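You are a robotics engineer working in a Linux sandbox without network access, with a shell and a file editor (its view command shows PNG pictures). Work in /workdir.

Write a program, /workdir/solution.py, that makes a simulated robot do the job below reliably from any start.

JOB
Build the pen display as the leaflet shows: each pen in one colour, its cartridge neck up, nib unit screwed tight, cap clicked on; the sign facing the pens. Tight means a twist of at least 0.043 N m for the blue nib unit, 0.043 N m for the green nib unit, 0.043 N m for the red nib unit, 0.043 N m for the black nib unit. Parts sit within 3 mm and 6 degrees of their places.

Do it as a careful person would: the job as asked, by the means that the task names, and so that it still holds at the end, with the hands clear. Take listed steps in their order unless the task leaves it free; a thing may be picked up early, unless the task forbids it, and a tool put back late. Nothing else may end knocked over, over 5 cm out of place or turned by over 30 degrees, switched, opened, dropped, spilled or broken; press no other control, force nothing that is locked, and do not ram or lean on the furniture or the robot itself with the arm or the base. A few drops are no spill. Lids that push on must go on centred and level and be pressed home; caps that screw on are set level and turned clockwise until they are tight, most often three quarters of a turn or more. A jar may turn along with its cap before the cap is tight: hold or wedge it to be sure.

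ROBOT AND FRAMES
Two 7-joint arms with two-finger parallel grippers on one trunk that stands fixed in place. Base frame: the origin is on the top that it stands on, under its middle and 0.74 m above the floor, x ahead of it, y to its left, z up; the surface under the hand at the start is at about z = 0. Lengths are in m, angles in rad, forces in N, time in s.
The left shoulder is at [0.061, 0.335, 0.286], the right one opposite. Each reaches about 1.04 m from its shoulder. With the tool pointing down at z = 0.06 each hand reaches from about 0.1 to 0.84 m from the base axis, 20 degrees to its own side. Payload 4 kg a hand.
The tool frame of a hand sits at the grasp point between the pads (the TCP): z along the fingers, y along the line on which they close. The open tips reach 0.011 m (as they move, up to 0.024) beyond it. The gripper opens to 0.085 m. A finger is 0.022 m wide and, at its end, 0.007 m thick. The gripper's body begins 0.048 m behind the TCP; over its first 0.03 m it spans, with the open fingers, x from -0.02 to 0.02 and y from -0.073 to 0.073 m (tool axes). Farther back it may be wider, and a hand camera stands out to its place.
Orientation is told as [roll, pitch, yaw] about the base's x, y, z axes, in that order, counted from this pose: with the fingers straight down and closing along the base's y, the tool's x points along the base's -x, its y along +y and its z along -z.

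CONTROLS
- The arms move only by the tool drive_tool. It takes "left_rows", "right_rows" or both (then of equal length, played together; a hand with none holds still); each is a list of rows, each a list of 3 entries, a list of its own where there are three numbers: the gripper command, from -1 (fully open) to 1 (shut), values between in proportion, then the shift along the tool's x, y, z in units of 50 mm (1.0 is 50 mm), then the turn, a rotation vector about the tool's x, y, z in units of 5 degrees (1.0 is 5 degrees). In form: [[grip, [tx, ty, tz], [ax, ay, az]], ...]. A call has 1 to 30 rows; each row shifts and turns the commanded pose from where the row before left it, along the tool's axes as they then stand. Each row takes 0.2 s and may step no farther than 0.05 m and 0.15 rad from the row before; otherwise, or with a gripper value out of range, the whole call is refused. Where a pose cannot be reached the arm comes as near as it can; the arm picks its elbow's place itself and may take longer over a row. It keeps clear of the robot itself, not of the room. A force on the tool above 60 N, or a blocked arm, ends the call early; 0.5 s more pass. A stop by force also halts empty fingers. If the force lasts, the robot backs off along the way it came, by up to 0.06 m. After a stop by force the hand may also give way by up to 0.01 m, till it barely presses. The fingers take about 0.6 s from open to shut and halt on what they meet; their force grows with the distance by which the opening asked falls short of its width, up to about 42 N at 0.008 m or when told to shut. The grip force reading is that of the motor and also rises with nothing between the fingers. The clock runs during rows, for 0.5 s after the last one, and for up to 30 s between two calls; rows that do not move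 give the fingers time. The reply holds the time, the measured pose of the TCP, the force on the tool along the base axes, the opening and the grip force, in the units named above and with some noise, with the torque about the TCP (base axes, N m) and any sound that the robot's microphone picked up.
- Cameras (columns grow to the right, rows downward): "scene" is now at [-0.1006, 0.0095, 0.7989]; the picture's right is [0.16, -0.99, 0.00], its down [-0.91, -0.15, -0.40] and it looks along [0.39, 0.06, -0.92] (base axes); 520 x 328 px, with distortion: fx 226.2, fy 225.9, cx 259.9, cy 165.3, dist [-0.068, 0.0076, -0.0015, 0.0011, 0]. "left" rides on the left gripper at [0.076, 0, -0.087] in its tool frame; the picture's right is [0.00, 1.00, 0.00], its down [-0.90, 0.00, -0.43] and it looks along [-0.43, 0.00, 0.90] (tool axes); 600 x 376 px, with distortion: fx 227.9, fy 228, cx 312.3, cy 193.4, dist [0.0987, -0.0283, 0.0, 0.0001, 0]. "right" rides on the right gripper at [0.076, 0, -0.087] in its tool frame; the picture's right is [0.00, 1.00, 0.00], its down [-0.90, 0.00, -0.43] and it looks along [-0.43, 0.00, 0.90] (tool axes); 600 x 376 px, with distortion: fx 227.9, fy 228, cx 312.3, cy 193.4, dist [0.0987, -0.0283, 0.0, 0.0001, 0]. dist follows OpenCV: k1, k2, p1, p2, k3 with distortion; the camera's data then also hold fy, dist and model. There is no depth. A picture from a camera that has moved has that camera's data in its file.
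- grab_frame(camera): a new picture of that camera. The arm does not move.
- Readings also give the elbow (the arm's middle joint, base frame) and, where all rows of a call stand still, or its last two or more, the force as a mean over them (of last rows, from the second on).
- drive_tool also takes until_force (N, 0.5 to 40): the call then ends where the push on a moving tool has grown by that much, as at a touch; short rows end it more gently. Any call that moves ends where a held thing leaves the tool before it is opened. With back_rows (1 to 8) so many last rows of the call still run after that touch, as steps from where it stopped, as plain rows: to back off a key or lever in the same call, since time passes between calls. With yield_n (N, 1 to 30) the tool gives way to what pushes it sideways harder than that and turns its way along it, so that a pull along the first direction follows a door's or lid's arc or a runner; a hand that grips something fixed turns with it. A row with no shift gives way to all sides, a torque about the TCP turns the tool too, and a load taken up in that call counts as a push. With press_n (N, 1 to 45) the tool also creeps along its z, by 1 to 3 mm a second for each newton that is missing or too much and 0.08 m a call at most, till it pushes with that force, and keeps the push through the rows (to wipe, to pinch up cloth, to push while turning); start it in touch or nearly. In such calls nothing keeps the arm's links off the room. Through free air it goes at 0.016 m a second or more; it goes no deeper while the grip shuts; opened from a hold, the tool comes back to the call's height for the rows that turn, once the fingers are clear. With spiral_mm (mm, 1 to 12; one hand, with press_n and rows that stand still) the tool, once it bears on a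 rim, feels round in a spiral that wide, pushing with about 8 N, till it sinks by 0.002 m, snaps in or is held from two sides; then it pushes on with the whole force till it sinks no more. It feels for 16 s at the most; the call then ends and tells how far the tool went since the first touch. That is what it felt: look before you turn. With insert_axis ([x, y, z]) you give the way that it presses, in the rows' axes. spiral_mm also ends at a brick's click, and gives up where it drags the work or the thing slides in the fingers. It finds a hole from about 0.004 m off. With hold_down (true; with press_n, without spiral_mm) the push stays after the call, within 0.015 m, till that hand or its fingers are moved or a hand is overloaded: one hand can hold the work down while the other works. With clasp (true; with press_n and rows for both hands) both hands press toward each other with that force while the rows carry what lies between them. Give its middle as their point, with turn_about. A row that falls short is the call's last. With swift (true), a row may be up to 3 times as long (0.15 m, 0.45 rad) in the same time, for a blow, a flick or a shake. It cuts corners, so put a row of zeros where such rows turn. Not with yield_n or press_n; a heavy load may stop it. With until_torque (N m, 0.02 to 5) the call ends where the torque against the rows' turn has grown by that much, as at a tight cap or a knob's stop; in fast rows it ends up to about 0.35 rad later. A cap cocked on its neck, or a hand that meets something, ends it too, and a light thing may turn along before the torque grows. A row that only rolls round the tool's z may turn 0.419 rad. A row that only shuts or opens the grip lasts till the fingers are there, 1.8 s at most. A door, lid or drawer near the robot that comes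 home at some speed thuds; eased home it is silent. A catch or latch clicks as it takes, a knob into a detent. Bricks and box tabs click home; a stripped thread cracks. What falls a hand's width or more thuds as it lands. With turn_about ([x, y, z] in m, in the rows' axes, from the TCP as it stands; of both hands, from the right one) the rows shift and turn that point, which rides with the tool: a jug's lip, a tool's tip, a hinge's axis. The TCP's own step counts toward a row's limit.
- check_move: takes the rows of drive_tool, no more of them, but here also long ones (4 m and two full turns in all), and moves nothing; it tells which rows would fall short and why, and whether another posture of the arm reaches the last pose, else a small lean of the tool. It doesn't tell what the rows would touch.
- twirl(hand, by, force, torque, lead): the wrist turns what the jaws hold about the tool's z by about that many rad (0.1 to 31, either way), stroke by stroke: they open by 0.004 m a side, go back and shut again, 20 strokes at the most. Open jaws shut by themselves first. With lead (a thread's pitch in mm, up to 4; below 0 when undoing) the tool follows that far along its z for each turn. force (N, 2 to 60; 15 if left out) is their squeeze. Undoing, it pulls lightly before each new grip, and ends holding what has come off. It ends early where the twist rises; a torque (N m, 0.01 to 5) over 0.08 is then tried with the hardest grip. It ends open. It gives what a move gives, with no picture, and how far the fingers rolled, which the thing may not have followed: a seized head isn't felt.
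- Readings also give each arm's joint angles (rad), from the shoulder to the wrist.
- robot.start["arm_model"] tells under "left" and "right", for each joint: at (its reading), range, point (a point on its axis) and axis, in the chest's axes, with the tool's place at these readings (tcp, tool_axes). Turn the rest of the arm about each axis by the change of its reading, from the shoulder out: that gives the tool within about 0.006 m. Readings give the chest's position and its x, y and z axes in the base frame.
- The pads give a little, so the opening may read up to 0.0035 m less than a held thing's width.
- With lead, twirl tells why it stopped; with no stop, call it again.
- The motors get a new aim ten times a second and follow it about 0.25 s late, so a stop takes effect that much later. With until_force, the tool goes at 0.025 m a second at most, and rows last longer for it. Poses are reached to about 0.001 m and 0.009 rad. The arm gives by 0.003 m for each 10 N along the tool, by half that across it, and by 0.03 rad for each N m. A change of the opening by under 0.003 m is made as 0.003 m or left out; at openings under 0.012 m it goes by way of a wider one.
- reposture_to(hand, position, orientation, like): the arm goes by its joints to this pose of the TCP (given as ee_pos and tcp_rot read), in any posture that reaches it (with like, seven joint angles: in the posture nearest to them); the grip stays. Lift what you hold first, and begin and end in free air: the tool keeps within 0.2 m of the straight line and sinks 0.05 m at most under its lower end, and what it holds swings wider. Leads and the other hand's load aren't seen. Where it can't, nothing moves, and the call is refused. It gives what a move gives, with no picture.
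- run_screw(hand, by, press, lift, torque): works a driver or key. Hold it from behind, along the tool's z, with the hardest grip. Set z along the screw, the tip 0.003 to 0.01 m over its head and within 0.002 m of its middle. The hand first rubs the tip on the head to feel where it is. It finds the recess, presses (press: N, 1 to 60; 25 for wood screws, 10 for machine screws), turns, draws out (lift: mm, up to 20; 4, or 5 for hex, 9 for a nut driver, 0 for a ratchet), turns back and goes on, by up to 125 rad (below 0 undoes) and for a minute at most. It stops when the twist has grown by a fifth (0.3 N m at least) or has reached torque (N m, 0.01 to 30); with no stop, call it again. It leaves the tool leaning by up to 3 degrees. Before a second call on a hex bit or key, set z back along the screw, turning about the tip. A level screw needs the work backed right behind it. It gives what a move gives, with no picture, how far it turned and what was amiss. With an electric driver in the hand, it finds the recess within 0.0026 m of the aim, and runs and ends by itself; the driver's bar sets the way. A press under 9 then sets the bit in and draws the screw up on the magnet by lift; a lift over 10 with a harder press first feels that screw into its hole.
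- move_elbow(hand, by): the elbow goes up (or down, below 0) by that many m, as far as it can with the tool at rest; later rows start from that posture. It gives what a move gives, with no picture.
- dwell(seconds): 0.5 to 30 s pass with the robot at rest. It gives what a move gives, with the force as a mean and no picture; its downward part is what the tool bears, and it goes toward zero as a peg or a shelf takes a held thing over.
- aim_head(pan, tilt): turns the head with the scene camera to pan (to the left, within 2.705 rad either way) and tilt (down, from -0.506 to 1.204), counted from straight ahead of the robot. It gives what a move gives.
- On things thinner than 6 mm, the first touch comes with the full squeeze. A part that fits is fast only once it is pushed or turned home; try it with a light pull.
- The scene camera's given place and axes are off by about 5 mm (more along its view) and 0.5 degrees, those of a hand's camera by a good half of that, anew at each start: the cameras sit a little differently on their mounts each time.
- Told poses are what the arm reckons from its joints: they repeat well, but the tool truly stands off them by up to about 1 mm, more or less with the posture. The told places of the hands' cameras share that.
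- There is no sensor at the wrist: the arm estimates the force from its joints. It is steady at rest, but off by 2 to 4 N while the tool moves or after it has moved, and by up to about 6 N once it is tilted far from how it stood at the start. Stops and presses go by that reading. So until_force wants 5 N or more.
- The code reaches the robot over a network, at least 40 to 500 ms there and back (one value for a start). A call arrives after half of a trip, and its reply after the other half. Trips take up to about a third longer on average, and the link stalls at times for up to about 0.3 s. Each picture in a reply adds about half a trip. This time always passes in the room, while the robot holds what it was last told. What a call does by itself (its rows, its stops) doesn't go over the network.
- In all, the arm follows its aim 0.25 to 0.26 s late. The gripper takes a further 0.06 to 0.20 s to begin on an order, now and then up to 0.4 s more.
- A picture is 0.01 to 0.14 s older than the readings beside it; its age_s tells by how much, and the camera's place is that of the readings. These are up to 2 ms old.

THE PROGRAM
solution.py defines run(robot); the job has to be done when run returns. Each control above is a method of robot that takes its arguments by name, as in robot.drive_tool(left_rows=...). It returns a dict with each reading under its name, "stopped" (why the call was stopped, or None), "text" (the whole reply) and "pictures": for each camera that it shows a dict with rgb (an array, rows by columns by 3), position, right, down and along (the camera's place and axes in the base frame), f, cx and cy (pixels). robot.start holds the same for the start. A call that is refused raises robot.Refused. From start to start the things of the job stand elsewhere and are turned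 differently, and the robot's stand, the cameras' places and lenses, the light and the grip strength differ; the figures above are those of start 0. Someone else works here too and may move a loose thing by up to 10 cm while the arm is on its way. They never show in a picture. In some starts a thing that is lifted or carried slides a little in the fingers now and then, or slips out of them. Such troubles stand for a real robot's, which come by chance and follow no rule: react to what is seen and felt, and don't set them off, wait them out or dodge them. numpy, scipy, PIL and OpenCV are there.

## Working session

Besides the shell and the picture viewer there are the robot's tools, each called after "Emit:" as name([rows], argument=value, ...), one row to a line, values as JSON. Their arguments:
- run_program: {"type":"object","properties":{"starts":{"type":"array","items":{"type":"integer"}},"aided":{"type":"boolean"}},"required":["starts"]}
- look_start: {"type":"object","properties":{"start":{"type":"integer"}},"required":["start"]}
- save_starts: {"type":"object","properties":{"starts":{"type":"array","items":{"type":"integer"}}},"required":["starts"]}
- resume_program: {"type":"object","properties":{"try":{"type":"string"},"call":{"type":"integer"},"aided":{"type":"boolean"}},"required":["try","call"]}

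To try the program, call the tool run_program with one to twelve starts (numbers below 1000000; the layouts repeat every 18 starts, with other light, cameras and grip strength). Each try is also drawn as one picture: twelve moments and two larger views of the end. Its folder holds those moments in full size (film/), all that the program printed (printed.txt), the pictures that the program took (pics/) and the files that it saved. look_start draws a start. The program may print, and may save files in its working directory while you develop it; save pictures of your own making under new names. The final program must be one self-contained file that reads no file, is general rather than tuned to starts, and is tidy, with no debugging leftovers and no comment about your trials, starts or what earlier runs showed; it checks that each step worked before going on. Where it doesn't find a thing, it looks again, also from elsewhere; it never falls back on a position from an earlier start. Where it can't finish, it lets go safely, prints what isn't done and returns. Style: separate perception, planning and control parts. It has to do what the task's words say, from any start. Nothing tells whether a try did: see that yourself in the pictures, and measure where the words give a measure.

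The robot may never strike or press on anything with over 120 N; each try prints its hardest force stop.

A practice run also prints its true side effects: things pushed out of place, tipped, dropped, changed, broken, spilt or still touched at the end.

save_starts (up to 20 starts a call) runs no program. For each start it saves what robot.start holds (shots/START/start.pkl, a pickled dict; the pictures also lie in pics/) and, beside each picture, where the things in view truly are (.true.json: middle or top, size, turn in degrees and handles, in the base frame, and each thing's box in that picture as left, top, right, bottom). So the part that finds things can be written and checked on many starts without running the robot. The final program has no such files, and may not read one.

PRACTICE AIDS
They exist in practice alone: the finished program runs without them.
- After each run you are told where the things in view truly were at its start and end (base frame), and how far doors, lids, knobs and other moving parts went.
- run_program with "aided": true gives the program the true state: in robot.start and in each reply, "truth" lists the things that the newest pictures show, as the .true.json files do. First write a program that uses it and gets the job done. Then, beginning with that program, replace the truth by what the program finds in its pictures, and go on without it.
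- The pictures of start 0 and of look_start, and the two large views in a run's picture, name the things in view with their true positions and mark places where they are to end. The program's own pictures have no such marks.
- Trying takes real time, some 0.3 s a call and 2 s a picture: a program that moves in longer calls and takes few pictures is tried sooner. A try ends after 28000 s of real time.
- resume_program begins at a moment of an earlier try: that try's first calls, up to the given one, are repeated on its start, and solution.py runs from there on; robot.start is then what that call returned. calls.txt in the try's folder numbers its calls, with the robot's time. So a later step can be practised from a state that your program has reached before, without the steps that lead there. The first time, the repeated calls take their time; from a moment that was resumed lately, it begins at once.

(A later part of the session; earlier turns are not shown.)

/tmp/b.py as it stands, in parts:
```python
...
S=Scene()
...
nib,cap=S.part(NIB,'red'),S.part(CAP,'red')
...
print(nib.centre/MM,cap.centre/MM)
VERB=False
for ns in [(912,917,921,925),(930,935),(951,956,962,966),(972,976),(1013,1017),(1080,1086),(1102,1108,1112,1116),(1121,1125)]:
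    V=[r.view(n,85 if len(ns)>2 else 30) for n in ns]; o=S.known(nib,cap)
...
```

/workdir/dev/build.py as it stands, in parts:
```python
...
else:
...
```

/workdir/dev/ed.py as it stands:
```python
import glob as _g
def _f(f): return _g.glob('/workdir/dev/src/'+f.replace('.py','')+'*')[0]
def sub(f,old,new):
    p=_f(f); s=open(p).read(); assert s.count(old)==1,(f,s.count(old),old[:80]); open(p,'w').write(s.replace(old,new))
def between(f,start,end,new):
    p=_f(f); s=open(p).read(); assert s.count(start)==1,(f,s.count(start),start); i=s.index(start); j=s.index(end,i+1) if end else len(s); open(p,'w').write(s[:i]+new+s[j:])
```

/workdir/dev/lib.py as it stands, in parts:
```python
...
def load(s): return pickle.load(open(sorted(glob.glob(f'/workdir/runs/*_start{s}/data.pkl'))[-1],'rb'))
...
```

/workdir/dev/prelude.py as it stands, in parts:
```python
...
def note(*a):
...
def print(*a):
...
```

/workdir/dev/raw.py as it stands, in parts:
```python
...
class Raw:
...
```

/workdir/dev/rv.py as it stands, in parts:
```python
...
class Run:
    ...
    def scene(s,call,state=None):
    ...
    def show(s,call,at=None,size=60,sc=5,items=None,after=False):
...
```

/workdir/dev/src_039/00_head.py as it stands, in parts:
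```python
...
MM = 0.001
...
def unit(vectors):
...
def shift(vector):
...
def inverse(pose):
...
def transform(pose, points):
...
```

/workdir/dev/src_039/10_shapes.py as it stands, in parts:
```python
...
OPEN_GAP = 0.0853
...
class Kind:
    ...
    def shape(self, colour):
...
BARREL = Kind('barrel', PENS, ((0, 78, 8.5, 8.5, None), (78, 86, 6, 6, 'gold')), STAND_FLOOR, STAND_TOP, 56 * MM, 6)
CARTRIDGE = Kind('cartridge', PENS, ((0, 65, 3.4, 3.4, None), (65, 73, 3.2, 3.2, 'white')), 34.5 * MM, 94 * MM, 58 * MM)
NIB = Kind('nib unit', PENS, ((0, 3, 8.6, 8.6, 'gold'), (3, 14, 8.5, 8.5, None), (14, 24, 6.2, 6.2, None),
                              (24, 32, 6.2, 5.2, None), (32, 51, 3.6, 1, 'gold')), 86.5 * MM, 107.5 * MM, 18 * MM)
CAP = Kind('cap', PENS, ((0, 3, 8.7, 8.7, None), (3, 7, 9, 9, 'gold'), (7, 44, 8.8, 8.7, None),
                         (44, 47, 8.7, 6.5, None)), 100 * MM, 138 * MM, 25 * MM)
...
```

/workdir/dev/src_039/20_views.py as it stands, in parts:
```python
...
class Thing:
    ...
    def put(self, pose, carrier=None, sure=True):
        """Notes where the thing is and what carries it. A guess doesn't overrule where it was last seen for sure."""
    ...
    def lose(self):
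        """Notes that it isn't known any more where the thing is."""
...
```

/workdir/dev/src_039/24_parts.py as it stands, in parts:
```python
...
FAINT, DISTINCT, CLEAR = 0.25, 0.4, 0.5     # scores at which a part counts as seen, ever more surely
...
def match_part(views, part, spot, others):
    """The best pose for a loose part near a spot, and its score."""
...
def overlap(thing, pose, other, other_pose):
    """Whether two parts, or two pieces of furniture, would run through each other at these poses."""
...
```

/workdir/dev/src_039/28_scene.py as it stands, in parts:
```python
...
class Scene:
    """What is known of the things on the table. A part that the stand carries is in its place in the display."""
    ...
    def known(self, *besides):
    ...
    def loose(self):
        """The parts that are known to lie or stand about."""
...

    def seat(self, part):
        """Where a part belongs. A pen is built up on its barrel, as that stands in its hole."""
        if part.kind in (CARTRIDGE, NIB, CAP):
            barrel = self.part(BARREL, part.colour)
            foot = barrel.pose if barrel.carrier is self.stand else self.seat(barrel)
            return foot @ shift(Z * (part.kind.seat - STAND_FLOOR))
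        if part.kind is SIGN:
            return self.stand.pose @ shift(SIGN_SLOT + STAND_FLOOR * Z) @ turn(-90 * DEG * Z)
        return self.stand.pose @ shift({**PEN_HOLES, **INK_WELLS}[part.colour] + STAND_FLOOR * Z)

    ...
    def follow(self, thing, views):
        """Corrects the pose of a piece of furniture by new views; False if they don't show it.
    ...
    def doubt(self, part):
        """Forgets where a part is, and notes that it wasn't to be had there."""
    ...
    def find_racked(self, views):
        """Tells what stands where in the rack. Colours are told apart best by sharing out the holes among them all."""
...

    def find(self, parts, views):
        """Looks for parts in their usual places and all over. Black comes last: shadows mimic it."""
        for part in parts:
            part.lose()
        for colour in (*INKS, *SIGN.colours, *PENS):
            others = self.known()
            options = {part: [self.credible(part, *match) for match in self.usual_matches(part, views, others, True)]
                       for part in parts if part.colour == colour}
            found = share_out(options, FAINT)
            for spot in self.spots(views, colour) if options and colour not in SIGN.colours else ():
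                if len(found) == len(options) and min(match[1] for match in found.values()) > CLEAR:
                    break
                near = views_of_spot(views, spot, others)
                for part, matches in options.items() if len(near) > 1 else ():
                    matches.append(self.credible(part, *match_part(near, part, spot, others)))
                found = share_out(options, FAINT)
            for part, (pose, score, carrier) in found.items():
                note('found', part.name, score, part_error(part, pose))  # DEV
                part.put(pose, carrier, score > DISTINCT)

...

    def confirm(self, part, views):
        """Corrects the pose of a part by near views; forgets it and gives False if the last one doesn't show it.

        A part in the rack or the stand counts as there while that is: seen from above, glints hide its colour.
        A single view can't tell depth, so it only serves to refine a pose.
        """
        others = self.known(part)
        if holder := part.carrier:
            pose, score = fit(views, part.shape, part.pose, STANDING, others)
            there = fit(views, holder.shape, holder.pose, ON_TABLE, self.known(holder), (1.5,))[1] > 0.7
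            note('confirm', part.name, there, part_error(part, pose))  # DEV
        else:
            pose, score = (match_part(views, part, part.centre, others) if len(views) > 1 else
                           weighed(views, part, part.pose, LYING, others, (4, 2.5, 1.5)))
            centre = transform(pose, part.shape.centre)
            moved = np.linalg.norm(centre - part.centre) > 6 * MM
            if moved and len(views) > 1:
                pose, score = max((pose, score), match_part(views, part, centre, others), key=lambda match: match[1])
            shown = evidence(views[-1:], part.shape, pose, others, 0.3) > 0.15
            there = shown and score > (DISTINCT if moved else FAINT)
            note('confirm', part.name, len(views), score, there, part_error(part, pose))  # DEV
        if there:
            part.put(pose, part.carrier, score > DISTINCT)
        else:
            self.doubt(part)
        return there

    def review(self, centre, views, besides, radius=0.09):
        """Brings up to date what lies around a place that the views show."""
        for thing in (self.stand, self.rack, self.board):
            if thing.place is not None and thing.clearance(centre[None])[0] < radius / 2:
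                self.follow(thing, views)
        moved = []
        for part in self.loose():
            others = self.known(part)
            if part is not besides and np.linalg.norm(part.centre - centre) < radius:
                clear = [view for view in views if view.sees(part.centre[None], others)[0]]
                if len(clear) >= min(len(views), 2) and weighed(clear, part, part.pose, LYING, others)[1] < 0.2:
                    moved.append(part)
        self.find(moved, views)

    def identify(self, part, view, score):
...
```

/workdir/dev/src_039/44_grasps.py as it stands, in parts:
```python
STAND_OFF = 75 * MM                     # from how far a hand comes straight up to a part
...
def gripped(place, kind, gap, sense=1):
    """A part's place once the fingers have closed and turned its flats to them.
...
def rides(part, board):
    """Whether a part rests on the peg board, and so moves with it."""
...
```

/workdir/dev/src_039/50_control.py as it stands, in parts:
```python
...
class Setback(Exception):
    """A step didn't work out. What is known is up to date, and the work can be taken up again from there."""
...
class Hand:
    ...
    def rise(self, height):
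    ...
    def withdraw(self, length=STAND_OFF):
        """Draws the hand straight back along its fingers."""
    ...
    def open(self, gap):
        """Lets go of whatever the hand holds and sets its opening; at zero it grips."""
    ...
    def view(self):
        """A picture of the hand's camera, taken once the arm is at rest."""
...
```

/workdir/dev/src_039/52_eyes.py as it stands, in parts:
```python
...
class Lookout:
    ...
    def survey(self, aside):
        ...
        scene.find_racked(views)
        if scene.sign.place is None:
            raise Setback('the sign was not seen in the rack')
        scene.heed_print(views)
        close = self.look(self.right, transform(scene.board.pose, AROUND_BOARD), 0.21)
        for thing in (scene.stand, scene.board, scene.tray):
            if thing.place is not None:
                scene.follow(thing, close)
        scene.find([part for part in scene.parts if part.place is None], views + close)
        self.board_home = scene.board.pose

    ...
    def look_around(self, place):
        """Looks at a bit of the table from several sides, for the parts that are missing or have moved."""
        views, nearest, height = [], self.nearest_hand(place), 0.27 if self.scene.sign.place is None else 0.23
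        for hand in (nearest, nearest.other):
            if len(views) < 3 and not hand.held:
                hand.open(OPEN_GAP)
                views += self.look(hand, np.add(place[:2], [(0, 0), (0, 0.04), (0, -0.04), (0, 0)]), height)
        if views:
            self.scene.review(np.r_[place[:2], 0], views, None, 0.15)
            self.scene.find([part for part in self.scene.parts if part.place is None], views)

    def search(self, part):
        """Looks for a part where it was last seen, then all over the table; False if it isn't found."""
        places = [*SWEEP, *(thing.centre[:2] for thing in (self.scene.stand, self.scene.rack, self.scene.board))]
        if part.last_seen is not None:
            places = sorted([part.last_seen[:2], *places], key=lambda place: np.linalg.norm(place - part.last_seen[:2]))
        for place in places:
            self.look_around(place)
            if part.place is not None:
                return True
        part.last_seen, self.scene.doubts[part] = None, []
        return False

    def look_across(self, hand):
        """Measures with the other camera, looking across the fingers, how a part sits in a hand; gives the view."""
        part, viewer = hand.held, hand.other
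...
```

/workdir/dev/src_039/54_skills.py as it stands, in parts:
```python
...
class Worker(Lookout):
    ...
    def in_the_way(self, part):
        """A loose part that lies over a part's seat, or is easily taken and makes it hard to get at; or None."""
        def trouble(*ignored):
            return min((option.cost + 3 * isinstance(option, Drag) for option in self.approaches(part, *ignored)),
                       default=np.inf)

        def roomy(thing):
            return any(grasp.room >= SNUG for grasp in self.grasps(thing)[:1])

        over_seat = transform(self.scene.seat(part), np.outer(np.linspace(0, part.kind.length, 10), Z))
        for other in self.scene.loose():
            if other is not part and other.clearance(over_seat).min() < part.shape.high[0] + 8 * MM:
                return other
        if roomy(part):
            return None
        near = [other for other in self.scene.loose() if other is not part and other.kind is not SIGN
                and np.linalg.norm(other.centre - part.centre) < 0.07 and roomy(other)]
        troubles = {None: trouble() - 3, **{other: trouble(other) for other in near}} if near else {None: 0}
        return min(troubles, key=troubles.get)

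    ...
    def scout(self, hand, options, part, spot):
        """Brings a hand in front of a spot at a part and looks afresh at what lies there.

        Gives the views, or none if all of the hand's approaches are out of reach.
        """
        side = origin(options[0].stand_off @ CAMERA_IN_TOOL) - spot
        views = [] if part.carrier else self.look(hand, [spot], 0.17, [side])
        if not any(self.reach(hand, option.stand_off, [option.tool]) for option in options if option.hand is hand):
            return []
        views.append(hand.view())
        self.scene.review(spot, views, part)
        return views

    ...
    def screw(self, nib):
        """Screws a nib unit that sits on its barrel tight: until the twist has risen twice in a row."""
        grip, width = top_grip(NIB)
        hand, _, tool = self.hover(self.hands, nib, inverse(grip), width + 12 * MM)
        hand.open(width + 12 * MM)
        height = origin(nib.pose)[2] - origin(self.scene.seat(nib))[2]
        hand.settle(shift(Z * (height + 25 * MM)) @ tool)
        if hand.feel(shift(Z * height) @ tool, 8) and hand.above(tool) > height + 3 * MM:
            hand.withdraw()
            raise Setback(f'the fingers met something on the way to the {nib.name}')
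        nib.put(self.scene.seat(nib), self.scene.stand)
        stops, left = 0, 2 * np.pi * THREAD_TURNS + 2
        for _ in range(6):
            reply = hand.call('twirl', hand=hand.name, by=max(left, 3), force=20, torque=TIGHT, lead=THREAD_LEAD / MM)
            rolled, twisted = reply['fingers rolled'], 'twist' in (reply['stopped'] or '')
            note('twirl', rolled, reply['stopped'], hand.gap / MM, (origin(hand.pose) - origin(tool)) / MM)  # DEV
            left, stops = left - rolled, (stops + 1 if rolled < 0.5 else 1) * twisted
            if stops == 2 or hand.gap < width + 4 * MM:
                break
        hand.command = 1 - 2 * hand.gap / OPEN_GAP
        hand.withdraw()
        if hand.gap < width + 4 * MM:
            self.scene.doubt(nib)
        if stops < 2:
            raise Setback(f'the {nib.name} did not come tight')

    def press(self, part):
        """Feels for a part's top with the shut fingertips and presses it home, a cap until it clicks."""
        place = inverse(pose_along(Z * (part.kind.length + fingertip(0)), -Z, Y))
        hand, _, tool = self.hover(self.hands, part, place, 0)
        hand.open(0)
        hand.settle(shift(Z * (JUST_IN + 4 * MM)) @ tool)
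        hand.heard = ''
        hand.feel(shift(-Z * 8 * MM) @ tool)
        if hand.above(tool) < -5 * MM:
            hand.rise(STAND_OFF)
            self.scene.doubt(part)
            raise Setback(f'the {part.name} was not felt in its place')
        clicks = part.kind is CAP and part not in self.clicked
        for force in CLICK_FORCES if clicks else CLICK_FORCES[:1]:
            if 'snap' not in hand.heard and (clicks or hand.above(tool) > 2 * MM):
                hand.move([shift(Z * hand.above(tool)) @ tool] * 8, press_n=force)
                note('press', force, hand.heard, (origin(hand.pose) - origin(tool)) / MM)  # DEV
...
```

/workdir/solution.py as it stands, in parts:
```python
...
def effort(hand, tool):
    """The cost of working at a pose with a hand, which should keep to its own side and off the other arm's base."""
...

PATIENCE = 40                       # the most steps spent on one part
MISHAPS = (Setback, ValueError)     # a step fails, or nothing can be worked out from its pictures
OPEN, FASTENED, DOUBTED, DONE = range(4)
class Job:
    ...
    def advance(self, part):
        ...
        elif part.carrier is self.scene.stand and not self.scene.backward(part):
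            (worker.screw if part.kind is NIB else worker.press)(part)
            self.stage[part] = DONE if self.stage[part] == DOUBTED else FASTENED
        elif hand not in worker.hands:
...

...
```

```bash
cd /workdir; export OMP_NUM_THREADS=1 OPENBLAS_NUM_THREADS=1; grep -h " twirl " runs/03[5-9]_*/log.txt | grep -v "!" | sed -E 's/.* ([0-9]+\.[0-9]+) \[.*/\1/' | awk '{printf "%d\n",$1}' | sort -n | uniq -c; sed -n 1,132p dev/src/50_control.py | grep -n "def open" -A14; python - <<'E'
exec(open('/workdir/dev/ed.py').read())
sub('28_scene','''    def seat(self, part):
        """Where a part belongs.''','''    def twin(self, part):
        """The cap that a nib unit may be taken for, or the other way round; None unless that is still loose."""
        twin = part.kind in (NIB, CAP) and self.part(CAP if part.kind is NIB else NIB, part.colour)
        return twin if twin and not twin.carrier else None

    def seat(self, part):
        """Where a part belongs.''')
sub('28_scene','''        """Looks for parts in their usual places and all over. Black comes last: shadows mimic it."""
        for part in parts:
''','''        """Looks for parts in their usual places and all over. Black comes last: shadows mimic it.

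        Their missing twins are sought along with them, so that each gets the match that suits it best.
        """
        parts = parts + [twin for twin in map(self.twin, parts) if twin and twin.place is None and twin not in parts]
        for part in parts:
''')
sub('28_scene','''            there = shown and score > (DISTINCT if moved else FAINT)
''','''            there = not self.unmask(part, pose, score, views) and shown and score > (DISTINCT if moved else FAINT)
''')
sub('28_scene','''    def confirm(self, part, views):
''','''    def unmask(self, part, pose, score, views):
        """Whether what was matched to a part is far more like its twin, which is then noted to be there."""
        if not (twin := self.twin(part)) or len(views) < 2:
            return False
        rival, better = match_part(views, twin, transform(pose, part.shape.centre), self.known(part, twin))
        note('twin', twin.name, score, better, overlap(twin, rival, part, pose))  # DEV
        if mistaken := better > max(score + 0.15, DISTINCT) and overlap(twin, rival, part, pose):
            twin.put(rival)
        return mistaken

    def confirm(self, part, views):
''')
sub('52_eyes','''        part.last_seen, self.scene.doubts[part] = None, []
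        return False
''','''        part.last_seen, self.scene.doubts[part] = None, []
        if twin := self.scene.twin(part):
            twin.lose()
        return False
''')
sub('52_eyes','''        """Looks for a part where it was last seen, then all over the table; False if it isn't found."""
''','''        """Looks for a part where it was last seen, then all over the table; False if it isn't found.

        It may then have been taken for its twin, so both are sought the next time.
        """
''')
sub('54_skills','''        hand.command = 1 - 2 * hand.gap / OPEN_GAP
        hand.withdraw()
''','''        hand.command = 1 - 2 * hand.gap / OPEN_GAP
        if not stops and hand.gap > width + 10 * MM and (cap := self.scene.twin(nib)):
            self.lift_off(hand, cap, nib)
            raise Setback(f'the {cap.name} was taken for the {nib.name}')
        hand.withdraw()
''')
sub('54_skills','''    def press(self, part):
''','''    def lift_off(self, hand, cap, nib):
        """Takes a cap off a barrel where it sits, between the open fingers, in place of the nib unit."""
        hand.open(0)
        cap.put(hand.pose @ gripped(inverse(hand.pose) @ nib.pose, CAP, hand.gap), hand)
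        hand.held = cap
        self.scene.doubt(nib)
        hand.rise(STAND_OFF)

    def press(self, part):
''')
E
cat > /tmp/c.py <<'E'
exec(open('/workdir/dev/rv.py').read().split("if __name__")[0])
import re
for name in sys.argv[1:]:
    r=Run(name); K=sorted(r.V)
    for l in open(r.dir+'/log.txt'):
        m=re.match(r'\s*(\d+)\s+[\d.]+ confirm (\w+ nib unit) 2 ([\d.]+) True',l)
        if not m: continue
        c=int(m[1]); ks=[k for k in K if k<=c][-2:]; S=r.scene(ks[-1]); part=S.by[m[2]]
        if part.place is None: continue
        V=[r.view(k) for k in ks]; twin=S.twin(part)
        if not twin: continue
        pose,score=match_part(V,part,part.centre,S.known(part))
        rival,better=match_part(V,twin,transform(pose,part.shape.centre),S.known(part,twin))
        print(name,c,part.name,m[3],round(score,2),round(better,2),overlap(twin,rival,part,pose),'d=%.2f'%(better-score),flush=True)
E
R=($(ls runs | grep "^03[89]_")); (timeout 280 python /tmp/c.py ${R[@]:0:12} > /tmp/c1.txt 2>&1 &); timeout 280 python /tmp/c.py ${R[@]:12} > /tmp/c2.txt 2>&1; sleep 3; cat /tmp/c1.txt /tmp/c2.txt | wc -l; cat /tmp/c1.txt /tmp/c2.txt | sort -t= -k2 -g -r | head -12
```

```text
      1 0
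      1 17
      4 18
    428 19
126:    def open(self, gap):
127-        """Lets go of whatever the hand holds and sets its opening; at zero it grips."""
128-        self.held, command = None, float(np.clip(1 - 2 * gap / OPEN_GAP, -1, 1))
129-        if command != self.command:
130-            self.command = command
131-            self.wait(1)
132-
165
038_start211 825 black nib unit 0.40 0.4 0.41 True d=0.01
038_start211 858 black nib unit 0.50 0.45 0.45 True d=-0.00
039_start219 911 black nib unit 0.60 0.6 0.56 True d=-0.04
039_start217 1574 black nib unit 0.55 0.55 0.5 True d=-0.04
038_start224 886 black nib unit 0.52 0.52 0.48 True d=-0.04
039_start226 617 black nib unit 0.54 0.54 0.49 True d=-0.05
039_start217 1682 black nib unit 0.57 0.57 0.51 True d=-0.05
038_start217 958 black nib unit 0.54 0.54 0.49 True d=-0.05
039_start219 702 black nib unit 0.60 0.6 0.54 True d=-0.06
038_start224 923 black nib unit 0.53 0.54 0.47 True d=-0.06
038_start214 784 blue nib unit 0.54 0.54 0.46 True d=-0.07
038_start213 826 green nib unit 0.59 0.59 0.51 True d=-0.07
```

```bash
cd /workdir; export OMP_NUM_THREADS=1 OPENBLAS_NUM_THREADS=1; python - <<'E'
exec(open('/workdir/dev/ed.py').read())
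sub('28_scene','max(score + 0.15, DISTINCT)','max(score + 0.1, DISTINCT)')
E
sed -e 's/(\\w+ nib unit) 2/(\\w+ cap) 2/' -e 's/twin=S.twin(part)/twin=S.part(NIB,part.colour)/' /tmp/c.py > /tmp/d.py
R=($(ls runs | grep "^03[89]_")); (timeout 250 python /tmp/d.py ${R[@]} > /tmp/d1.txt 2>&1 &)
python - <<'E'
src=open('/tmp/b.py').read().split("VERB=False\nfor ns")[0]
exec(src)
print('=== cap sought alone while the nib is missing')
for ns in [(912,917,921,925),(951,956,962,966),(1102,1108,1112,1116)]:
    V=[r.view(n) for n in ns]; S.follow(S.board,V); nib.lose(); S.find([cap],V)
print('=== swapped beliefs, then the look before the pick')
for ns,look in [((930,935),(951,956,962,966)),((972,976),(992,997,1003,1007)),((1013,1017),(1022,1028,1034,1038)),((1080,1086),(1102,1108,1112,1116)),((1121,1125),(1102,1108,1112,1116))]:
    L=[r.view(n) for n in look]; V=[r.view(n,30) for n in ns]
    VERB=False; S.doubts[nib].clear(); S.follow(S.board,V); S.find([nib,cap],[r.view(n) for n in (912,917,921,925)] if ns[0]==930 else L); a,b=nib.centre,cap.centre; o=S.known(nib,cap)
    cap.put(match_part(L,cap,a,o)[0]); nib.put(match_part(V,nib,b,o)[0]); VERB=True
    ok=S.confirm(nib,V); print('  confirm ->',ok)
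    S.review(np.r_[nib.last_seen[:2],0],L,None,0.15); S.find([p for p in (nib,cap) if p.place is None],L); print('  nib',nib.centre/MM,'cap',cap.centre/MM)
E
sleep 100; wc -l /tmp/d1.txt; sort -t= -k2 -g -r /tmp/d1.txt | head -12
```

```text
follow peg board 0.79 [-0.24 -1.16 -0.59]
found purple ink bottle 0.73 [ 345.66 -434.28   40.67]
found orange ink bottle 0.7 [ 337.87 -349.71   40.51]
found blue nib unit 0.62 [ 358.97 -524.69    6.06]
found blue cap 0.43 [ 284.18 -374.18   35.77]
found green nib unit 0.69 [ 373.61 -283.49    5.75]
found green cap 0.7 [ 305.56 -306.82   20.62]
found red nib unit 0.61 [ 188.69 -429.32   10.82]
found red cap 0.59 [ 226.23 -344.95   20.58]
found black nib unit 0.57 [ 148.44 -495.13    6.36]
found black cap 0.56 [ 241.98 -489.42   20.75]
--- before shift
follow peg board 0.83 [-0.19  0.35 -0.32]
--- after shift
furniture peg board 0.14 [ 300. -423.    0.] -86.0
follow peg board 0.63 [ 16.58 -22.19  -0.6 ]
follow peg board 0.74 [ 0.06  0.02 -0.47]
found black cap 0.62 [ 264.63 -521.94   20.96]
found black nib unit 0.28 [ 193.88 -435.79    7.02]
found red nib unit 0.63 [ 189.62 -428.11    6.2 ]
[ 189.62 -428.11    6.2 ] [ 242.81 -367.13   20.58]
=== cap sought alone while the nib is missing
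follow peg board 0.79 [-0.01 -0.   -0.47]
found red cap 0.62 [ 239.77 -370.4    20.62]
found red nib unit 0.63 [ 189.62 -428.11    6.2 ]
follow peg board 0.94 [ 0.01  0.6  -0.36]
found red cap 0.6 [ 261.18 -383.14   20.64]
follow peg board 0.89 [ 5.08  8.78 -0.54]
found red cap 0.55 [ 266.71 -372.13   20.67]
=== swapped beliefs, then the look before the pick
twin red cap 0.33 0.59 True
confirm red nib unit 2 0.33 False [ 244.47 -372.08   18.02]
  confirm -> False
follow peg board 0.94 [ 0.14 -0.14 -0.39]
found orange ink bottle 0.71 [ 350.76 -367.85   40.69]
found green cap 0.64 [ 315.97 -327.41   21.55]
found red cap 0.59 [ 261.16 -383.23   20.58]
121 /tmp/d1.txt
038_start217 1196 red cap 0.73 0.29 0.4 True d=0.11
039_start218 910 blue cap 0.36 0.36 0.3 True d=-0.06
038_start215 1174 black cap 0.49 0.49 0.33 True d=-0.17
039_start219 1010 green cap 0.48 0.47 0.29 True d=-0.18
038_start213 621 black cap 0.55 0.55 0.37 True d=-0.18
039_start216 1176 black cap 0.60 0.6 0.4 True d=-0.19
039_start218 1078 black cap 0.57 0.56 0.36 True d=-0.20
038_start209 941 black cap 0.49 0.46 0.26 True d=-0.20
039_start221 1226 red cap 0.50 0.51 0.29 True d=-0.22
039_start221 931 black cap 0.61 0.61 0.38 True d=-0.23
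039_start221 808 black cap 0.50 0.5 0.26 True d=-0.23
038_start215 1209 black cap 0.59 0.58 0.35 True d=-0.23Traceback (most recent call last):
  File "<stdin>", line 12, in <module>
  File "/workdir/dev/src/20_views.py", line 36, in centre
    return transform(self.pose, self.shape.centre)
  File "/workdir/dev/src/00_head.py", line 68, in transform
    return np.asarray(points) @ pose[:3, :3].T + pose[:3, 3]
                                ~~~~^^^^^^^^
TypeError: 'NoneType' object is not subscriptable
```

```bash
cd /workdir; export OMP_NUM_THREADS=1 OPENBLAS_NUM_THREADS=1; pkill -f /tmp/d.py; python - <<'E'
exec(open('/workdir/dev/ed.py').read())
sub('28_scene','''    def find(self, parts, views):
        """Looks for parts in their usual places and all over. Black comes last: shadows mimic it.

        Their missing twins are sought along with them, so that each gets the match that suits it best.
        """
        parts = parts + [twin for twin in map(self.twin, parts) if twin and twin.place is None and twin not in parts]
        for part in parts:
            part.lose()
        for colour''','''    def find_missing(self, views):
        """Looks for the missing parts in their usual places and all over.

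        They are sought together, so that each match goes to the part it suits best. Black comes last: shadows mimic it.
        """
        parts = [part for part in self.parts if part.place is None]
        for colour''')
sub('28_scene','''        """Brings up to date what lies around a place that the views show."""
''','''        """Follows the furniture around a place and forgets the parts that are gone from there; True if any is."""
''')
sub('28_scene','''        self.find(moved, views)
''','''        for part in moved:
            part.lose()
        return bool(moved)
''')
sub('52_eyes','''        scene.find([part for part in scene.parts if part.place is None], views + close)
''','''        scene.find_missing(views + close)
''')
sub('52_eyes','''            self.scene.find([part for part in self.scene.parts if part.place is None], views)
''','''            self.scene.find_missing(views)
''')
sub('52_eyes','''        It may then have been taken for its twin, so both are sought the next time.
''','''        It may then have been taken for another small part, so these are all sought afresh the next time.
''')
sub('52_eyes','''        if twin := self.scene.twin(part):
            twin.lose()
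''','''        for other in self.scene.loose():
            if other.kind in (NIB, CAP):
                other.lose()
''')
sub('54_skills','''        self.scene.review(spot, views, part)
''','''        if self.scene.review(spot, views, part):
            self.scene.find_missing(views)
''')
E
grep -n "\.find(\|\.review(" dev/src/*.py dev/prelude.py
cat > /tmp/e.py <<'E'
exec(open('/workdir/dev/raw.py').read())
def part_error(part,pose): return transform(pose,part.shape.centre)/MM
r=Raw('040_start236'); N=sorted(r.F); M,Fu=pickle.load(open('/tmp/236.pkl','rb'))
for c in M: r.m[c].correction,r.m[c].calibrated=M[c],True
S=Scene()
for t in S.furniture: t.place=Fu[t.name]
V=[r.view(n) for n in N[:32]]
S.follow(S.board,V[-6:]); S.find_racked(V); S.find_missing(V)
for p in S.parts:
    if p.kind in (BARREL,CARTRIDGE) or p.kind is NIB and p.colour!='red': p.put(S.seat(p),S.stand)
nib,cap=S.part(NIB,'red'),S.part(CAP,'red')
def look_around(place,V):
    S.review(np.r_[place[:2],0],V,None,0.15); S.find_missing(V)
VERB=True
V=[r.view(n) for n in (912,917,921,925)]
for d in ([16,-22,0],[22,-18,0],[20,-20,0]):
    keep={t:(t.place,t.carrier) for t in S.things}; old=S.board.pose; print('== shift',d)
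    for p in [p for p in S.loose() if rides(p,S.board)]+[S.board]: p.put(shift(np.array(d)*MM)@p.pose)
    nib.lose(); look_around(nib.last_seen,V); print('  nib',nib.centre/MM,'cap',cap.centre/MM)
    if d[0]!=20:
        for t,(a,b) in keep.items(): t.place,t.carrier=a,b
print('=== swapped beliefs, then the look before the pick')
for ns,look in [((930,935),(912,917,921,925)),((972,976),(951,956,962,966)),((1013,1017),(992,997,1003,1007)),((1080,1086),(1053,1057,1061,1066)),((1121,1125),(1102,1108,1112,1116))]:
    L=[r.view(n) for n in look]; V=[r.view(n,30) for n in ns]
    VERB=False; S.doubts[nib].clear(); nib.lose(); cap.lose(); look_around(cap.last_seen,L); a,b=nib.centre,cap.centre; o=S.known(nib,cap)
    cap.put(match_part(L,cap,a,o)[0]); nib.put(match_part(L,nib,b,o)[0]); VERB=True
    ok=S.confirm(nib,V); print('  confirm ->',ok); VERB=False
    look_around(nib.last_seen,L); print('  nib',nib.centre/MM,'cap',cap.centre/MM)
E
time python /tmp/e.py
```

```text
dev/src/52_eyes.py:117:            self.scene.review(np.r_[place[:2], 0], views, None, 0.15)
dev/src/54_skills.py:77:        if self.scene.review(spot, views, part):
== shift [16, -22, 0]
follow peg board 0.71 [ 0.3   0.16 -0.66]
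found red nib unit 0.63 [ 189.52 -428.01    6.37]
found black cap 0.61 [ 264.7  -521.88   21.06]
  nib [ 189.52 -428.01    6.37] cap [ 242.23 -366.95   20.58]
== shift [22, -18, 0]
follow peg board 0.71 [-5.56 -3.83 -0.44]
found red nib unit 0.63 [ 189.52 -428.01    6.37]
found red cap 0.62 [ 239.76 -370.4    20.69]
found black cap 0.62 [ 264.64 -521.94   20.97]
  nib [ 189.52 -428.01    6.37] cap [ 239.76 -370.4    20.69]
== shift [20, -20, 0]
follow peg board 0.72 [-3.56 -1.82 -0.45]
found red nib unit 0.63 [ 189.52 -428.01    6.37]
found black cap 0.62 [ 264.63 -521.94   20.97]
  nib [ 189.52 -428.01    6.37] cap [ 246.23 -364.95   20.58]
=== swapped beliefs, then the look before the pick
twin red cap 0.33 0.59 True
confirm red nib unit 2 0.33 False [ 244.42 -371.3    17.89]
  confirm -> False
  nib [ 189.52 -428.01    6.37] cap [ 239.68 -370.17   20.82]
twin red cap 0.37 0.51 True
confirm red nib unit 2 0.37 False [ 266.55 -383.42   17.38]
  confirm -> False
  nib [ 189.65 -427.32    6.26] cap [ 261.23 -383.25   20.63]
twin red cap 0.33 0.61 True
confirm red nib unit 2 0.33 False [ 259.68 -392.28   16.97]
  confirm -> False
  nib [ 189.66 -427.52    6.3 ] cap [ 256.63 -389.28   20.83]
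twin red cap 0.37 0.55 True
confirm red nib unit 2 0.37 False [ 261.26 -387.41   18.28]
  confirm -> False
  nib [ 189.64 -427.32    5.91] cap [ 256.21 -389.34   20.4 ]
twin red cap 0.38 0.53 True
confirm red nib unit 2 0.38 False [ 269.5  -376.58   17.43]
  confirm -> False
  nib [ 189.62 -427.44    6.13] cap [ 266.32 -372.55   20.88]
real	0m57.560s
user	0m57.289s
sys	0m1.641s
```

```bash
cd /workdir; python - <<'E'
exec(open('/workdir/dev/ed.py').read())
sub('60_job','''            (worker.screw if part.kind is NIB else worker.press)(part)
''','''            self.effort[part] += self.setbacks_in_a_row
            (worker.screw if part.kind is NIB else worker.press)(part)
''')
sub('60_job','''PATIENCE = 40                       # the most steps spent on one part
''','''PATIENCE = 40                       # the most steps spent on one part; searches and vain tries count for more
''')
E
python dev/build.py final; awk 'length>120' solution.py; grep -c "DEV\|note(" solution.py; diff dev/final_040.py solution.py; cp -r dev/src dev/src_041; python -c "
import importlib.util as u; s=u.spec_from_file_location('s','/workdir/solution.py'); m=u.module_from_spec(s); import sys; sys.modules['s']=m; s.loader.exec_module(m); S=m.Scene(); print([(p.name, t and t.name) for p in S.parts for t in [S.twin(p)]][6:18])"; rm -rf __pycache__
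```

```text
2754 lines
0
955a956,960
>     def twin(self, part):
>         """The cap that a nib unit may be taken for, or the other way round; None unless that is still loose."""
>         twin = part.kind in (NIB, CAP) and self.part(CAP if part.kind is NIB else NIB, part.colour)
>         return twin if twin and not twin.carrier else None
> 
1071,1074c1076,1081
<     def find(self, parts, views):
<         """Looks for parts in their usual places and all over. Black comes last: shadows mimic it."""
<         for part in parts:
<             part.lose()
---
>     def find_missing(self, views):
>         """Looks for the missing parts in their usual places and all over.
> 
>         They are sought together, so that each match goes to the part it suits best. Black comes last: shadows mimic it.
>         """
>         parts = [part for part in self.parts if part.place is None]
1096a1104,1112
>     def unmask(self, part, pose, score, views):
>         """Whether what was matched to a part is far more like its twin, which is then noted to be there."""
>         if not (twin := self.twin(part)) or len(views) < 2:
>             return False
>         rival, better = match_part(views, twin, transform(pose, part.shape.centre), self.known(part, twin))
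>         if mistaken := better > max(score + 0.1, DISTINCT) and overlap(twin, rival, part, pose):
>             twin.put(rival)
>         return mistaken
> 
1115c1131
<             there = shown and score > (DISTINCT if moved else FAINT)
---
>             there = not self.unmask(part, pose, score, views) and shown and score > (DISTINCT if moved else FAINT)
1123c1139
<         """Brings up to date what lies around a place that the views show."""
---
>         """Follows the furniture around a place and forgets the parts that are gone from there; True if any is."""
1134c1150,1152
<         self.find(moved, views)
---
>         for part in moved:
>             part.lose()
>         return bool(moved)
2135c2153
<         scene.find([part for part in scene.parts if part.place is None], views + close)
---
>         scene.find_missing(views + close)
2152c2170
<             self.scene.find([part for part in self.scene.parts if part.place is None], views)
---
>             self.scene.find_missing(views)
2155c2173,2176
<         """Looks for a part where it was last seen, then all over the table; False if it isn't found."""
---
>         """Looks for a part where it was last seen, then all over the table; False if it isn't found.
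> 
>         It may then have been taken for another small part, so these are all sought afresh the next time.
>         """
2163a2185,2187
>         for other in self.scene.loose():
>             if other.kind in (NIB, CAP):
>                 other.lose()
2278c2302,2303
<         self.scene.review(spot, views, part)
---
>         if self.scene.review(spot, views, part):
>             self.scene.find_missing(views)
2563a2589,2591
>         if not stops and hand.gap > width + 10 * MM and (cap := self.scene.twin(nib)):
>             self.lift_off(hand, cap, nib)
>             raise Setback(f'the {cap.name} was taken for the {nib.name}')
2569a2598,2605
>     def lift_off(self, hand, cap, nib):
>         """Takes a cap off a barrel where it sits, between the open fingers, in place of the nib unit."""
>         hand.open(0)
>         cap.put(hand.pose @ gripped(inverse(hand.pose) @ nib.pose, CAP, hand.gap), hand)
>         hand.held = cap
>         self.scene.doubt(nib)
>         hand.rise(STAND_OFF)
> 
2598c2634
< PATIENCE = 40                       # the most steps spent on one part
---
> PATIENCE = 40                       # the most steps spent on one part; searches and vain tries count for more
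2626a2663
>             self.effort[part] += self.setbacks_in_a_row
[('red cartridge', None), ('black cartridge', None), ('blue nib unit', 'blue cap'), ('green nib unit', 'green cap'), ('red nib unit', 'red cap'), ('black nib unit', 'black cap'), ('blue cap', 'blue nib unit'), ('green cap', 'green nib unit'), ('red cap', 'red nib unit'), ('black cap', 'black nib unit'), ('purple ink bottle', None), ('orange ink bottle', None)]
```

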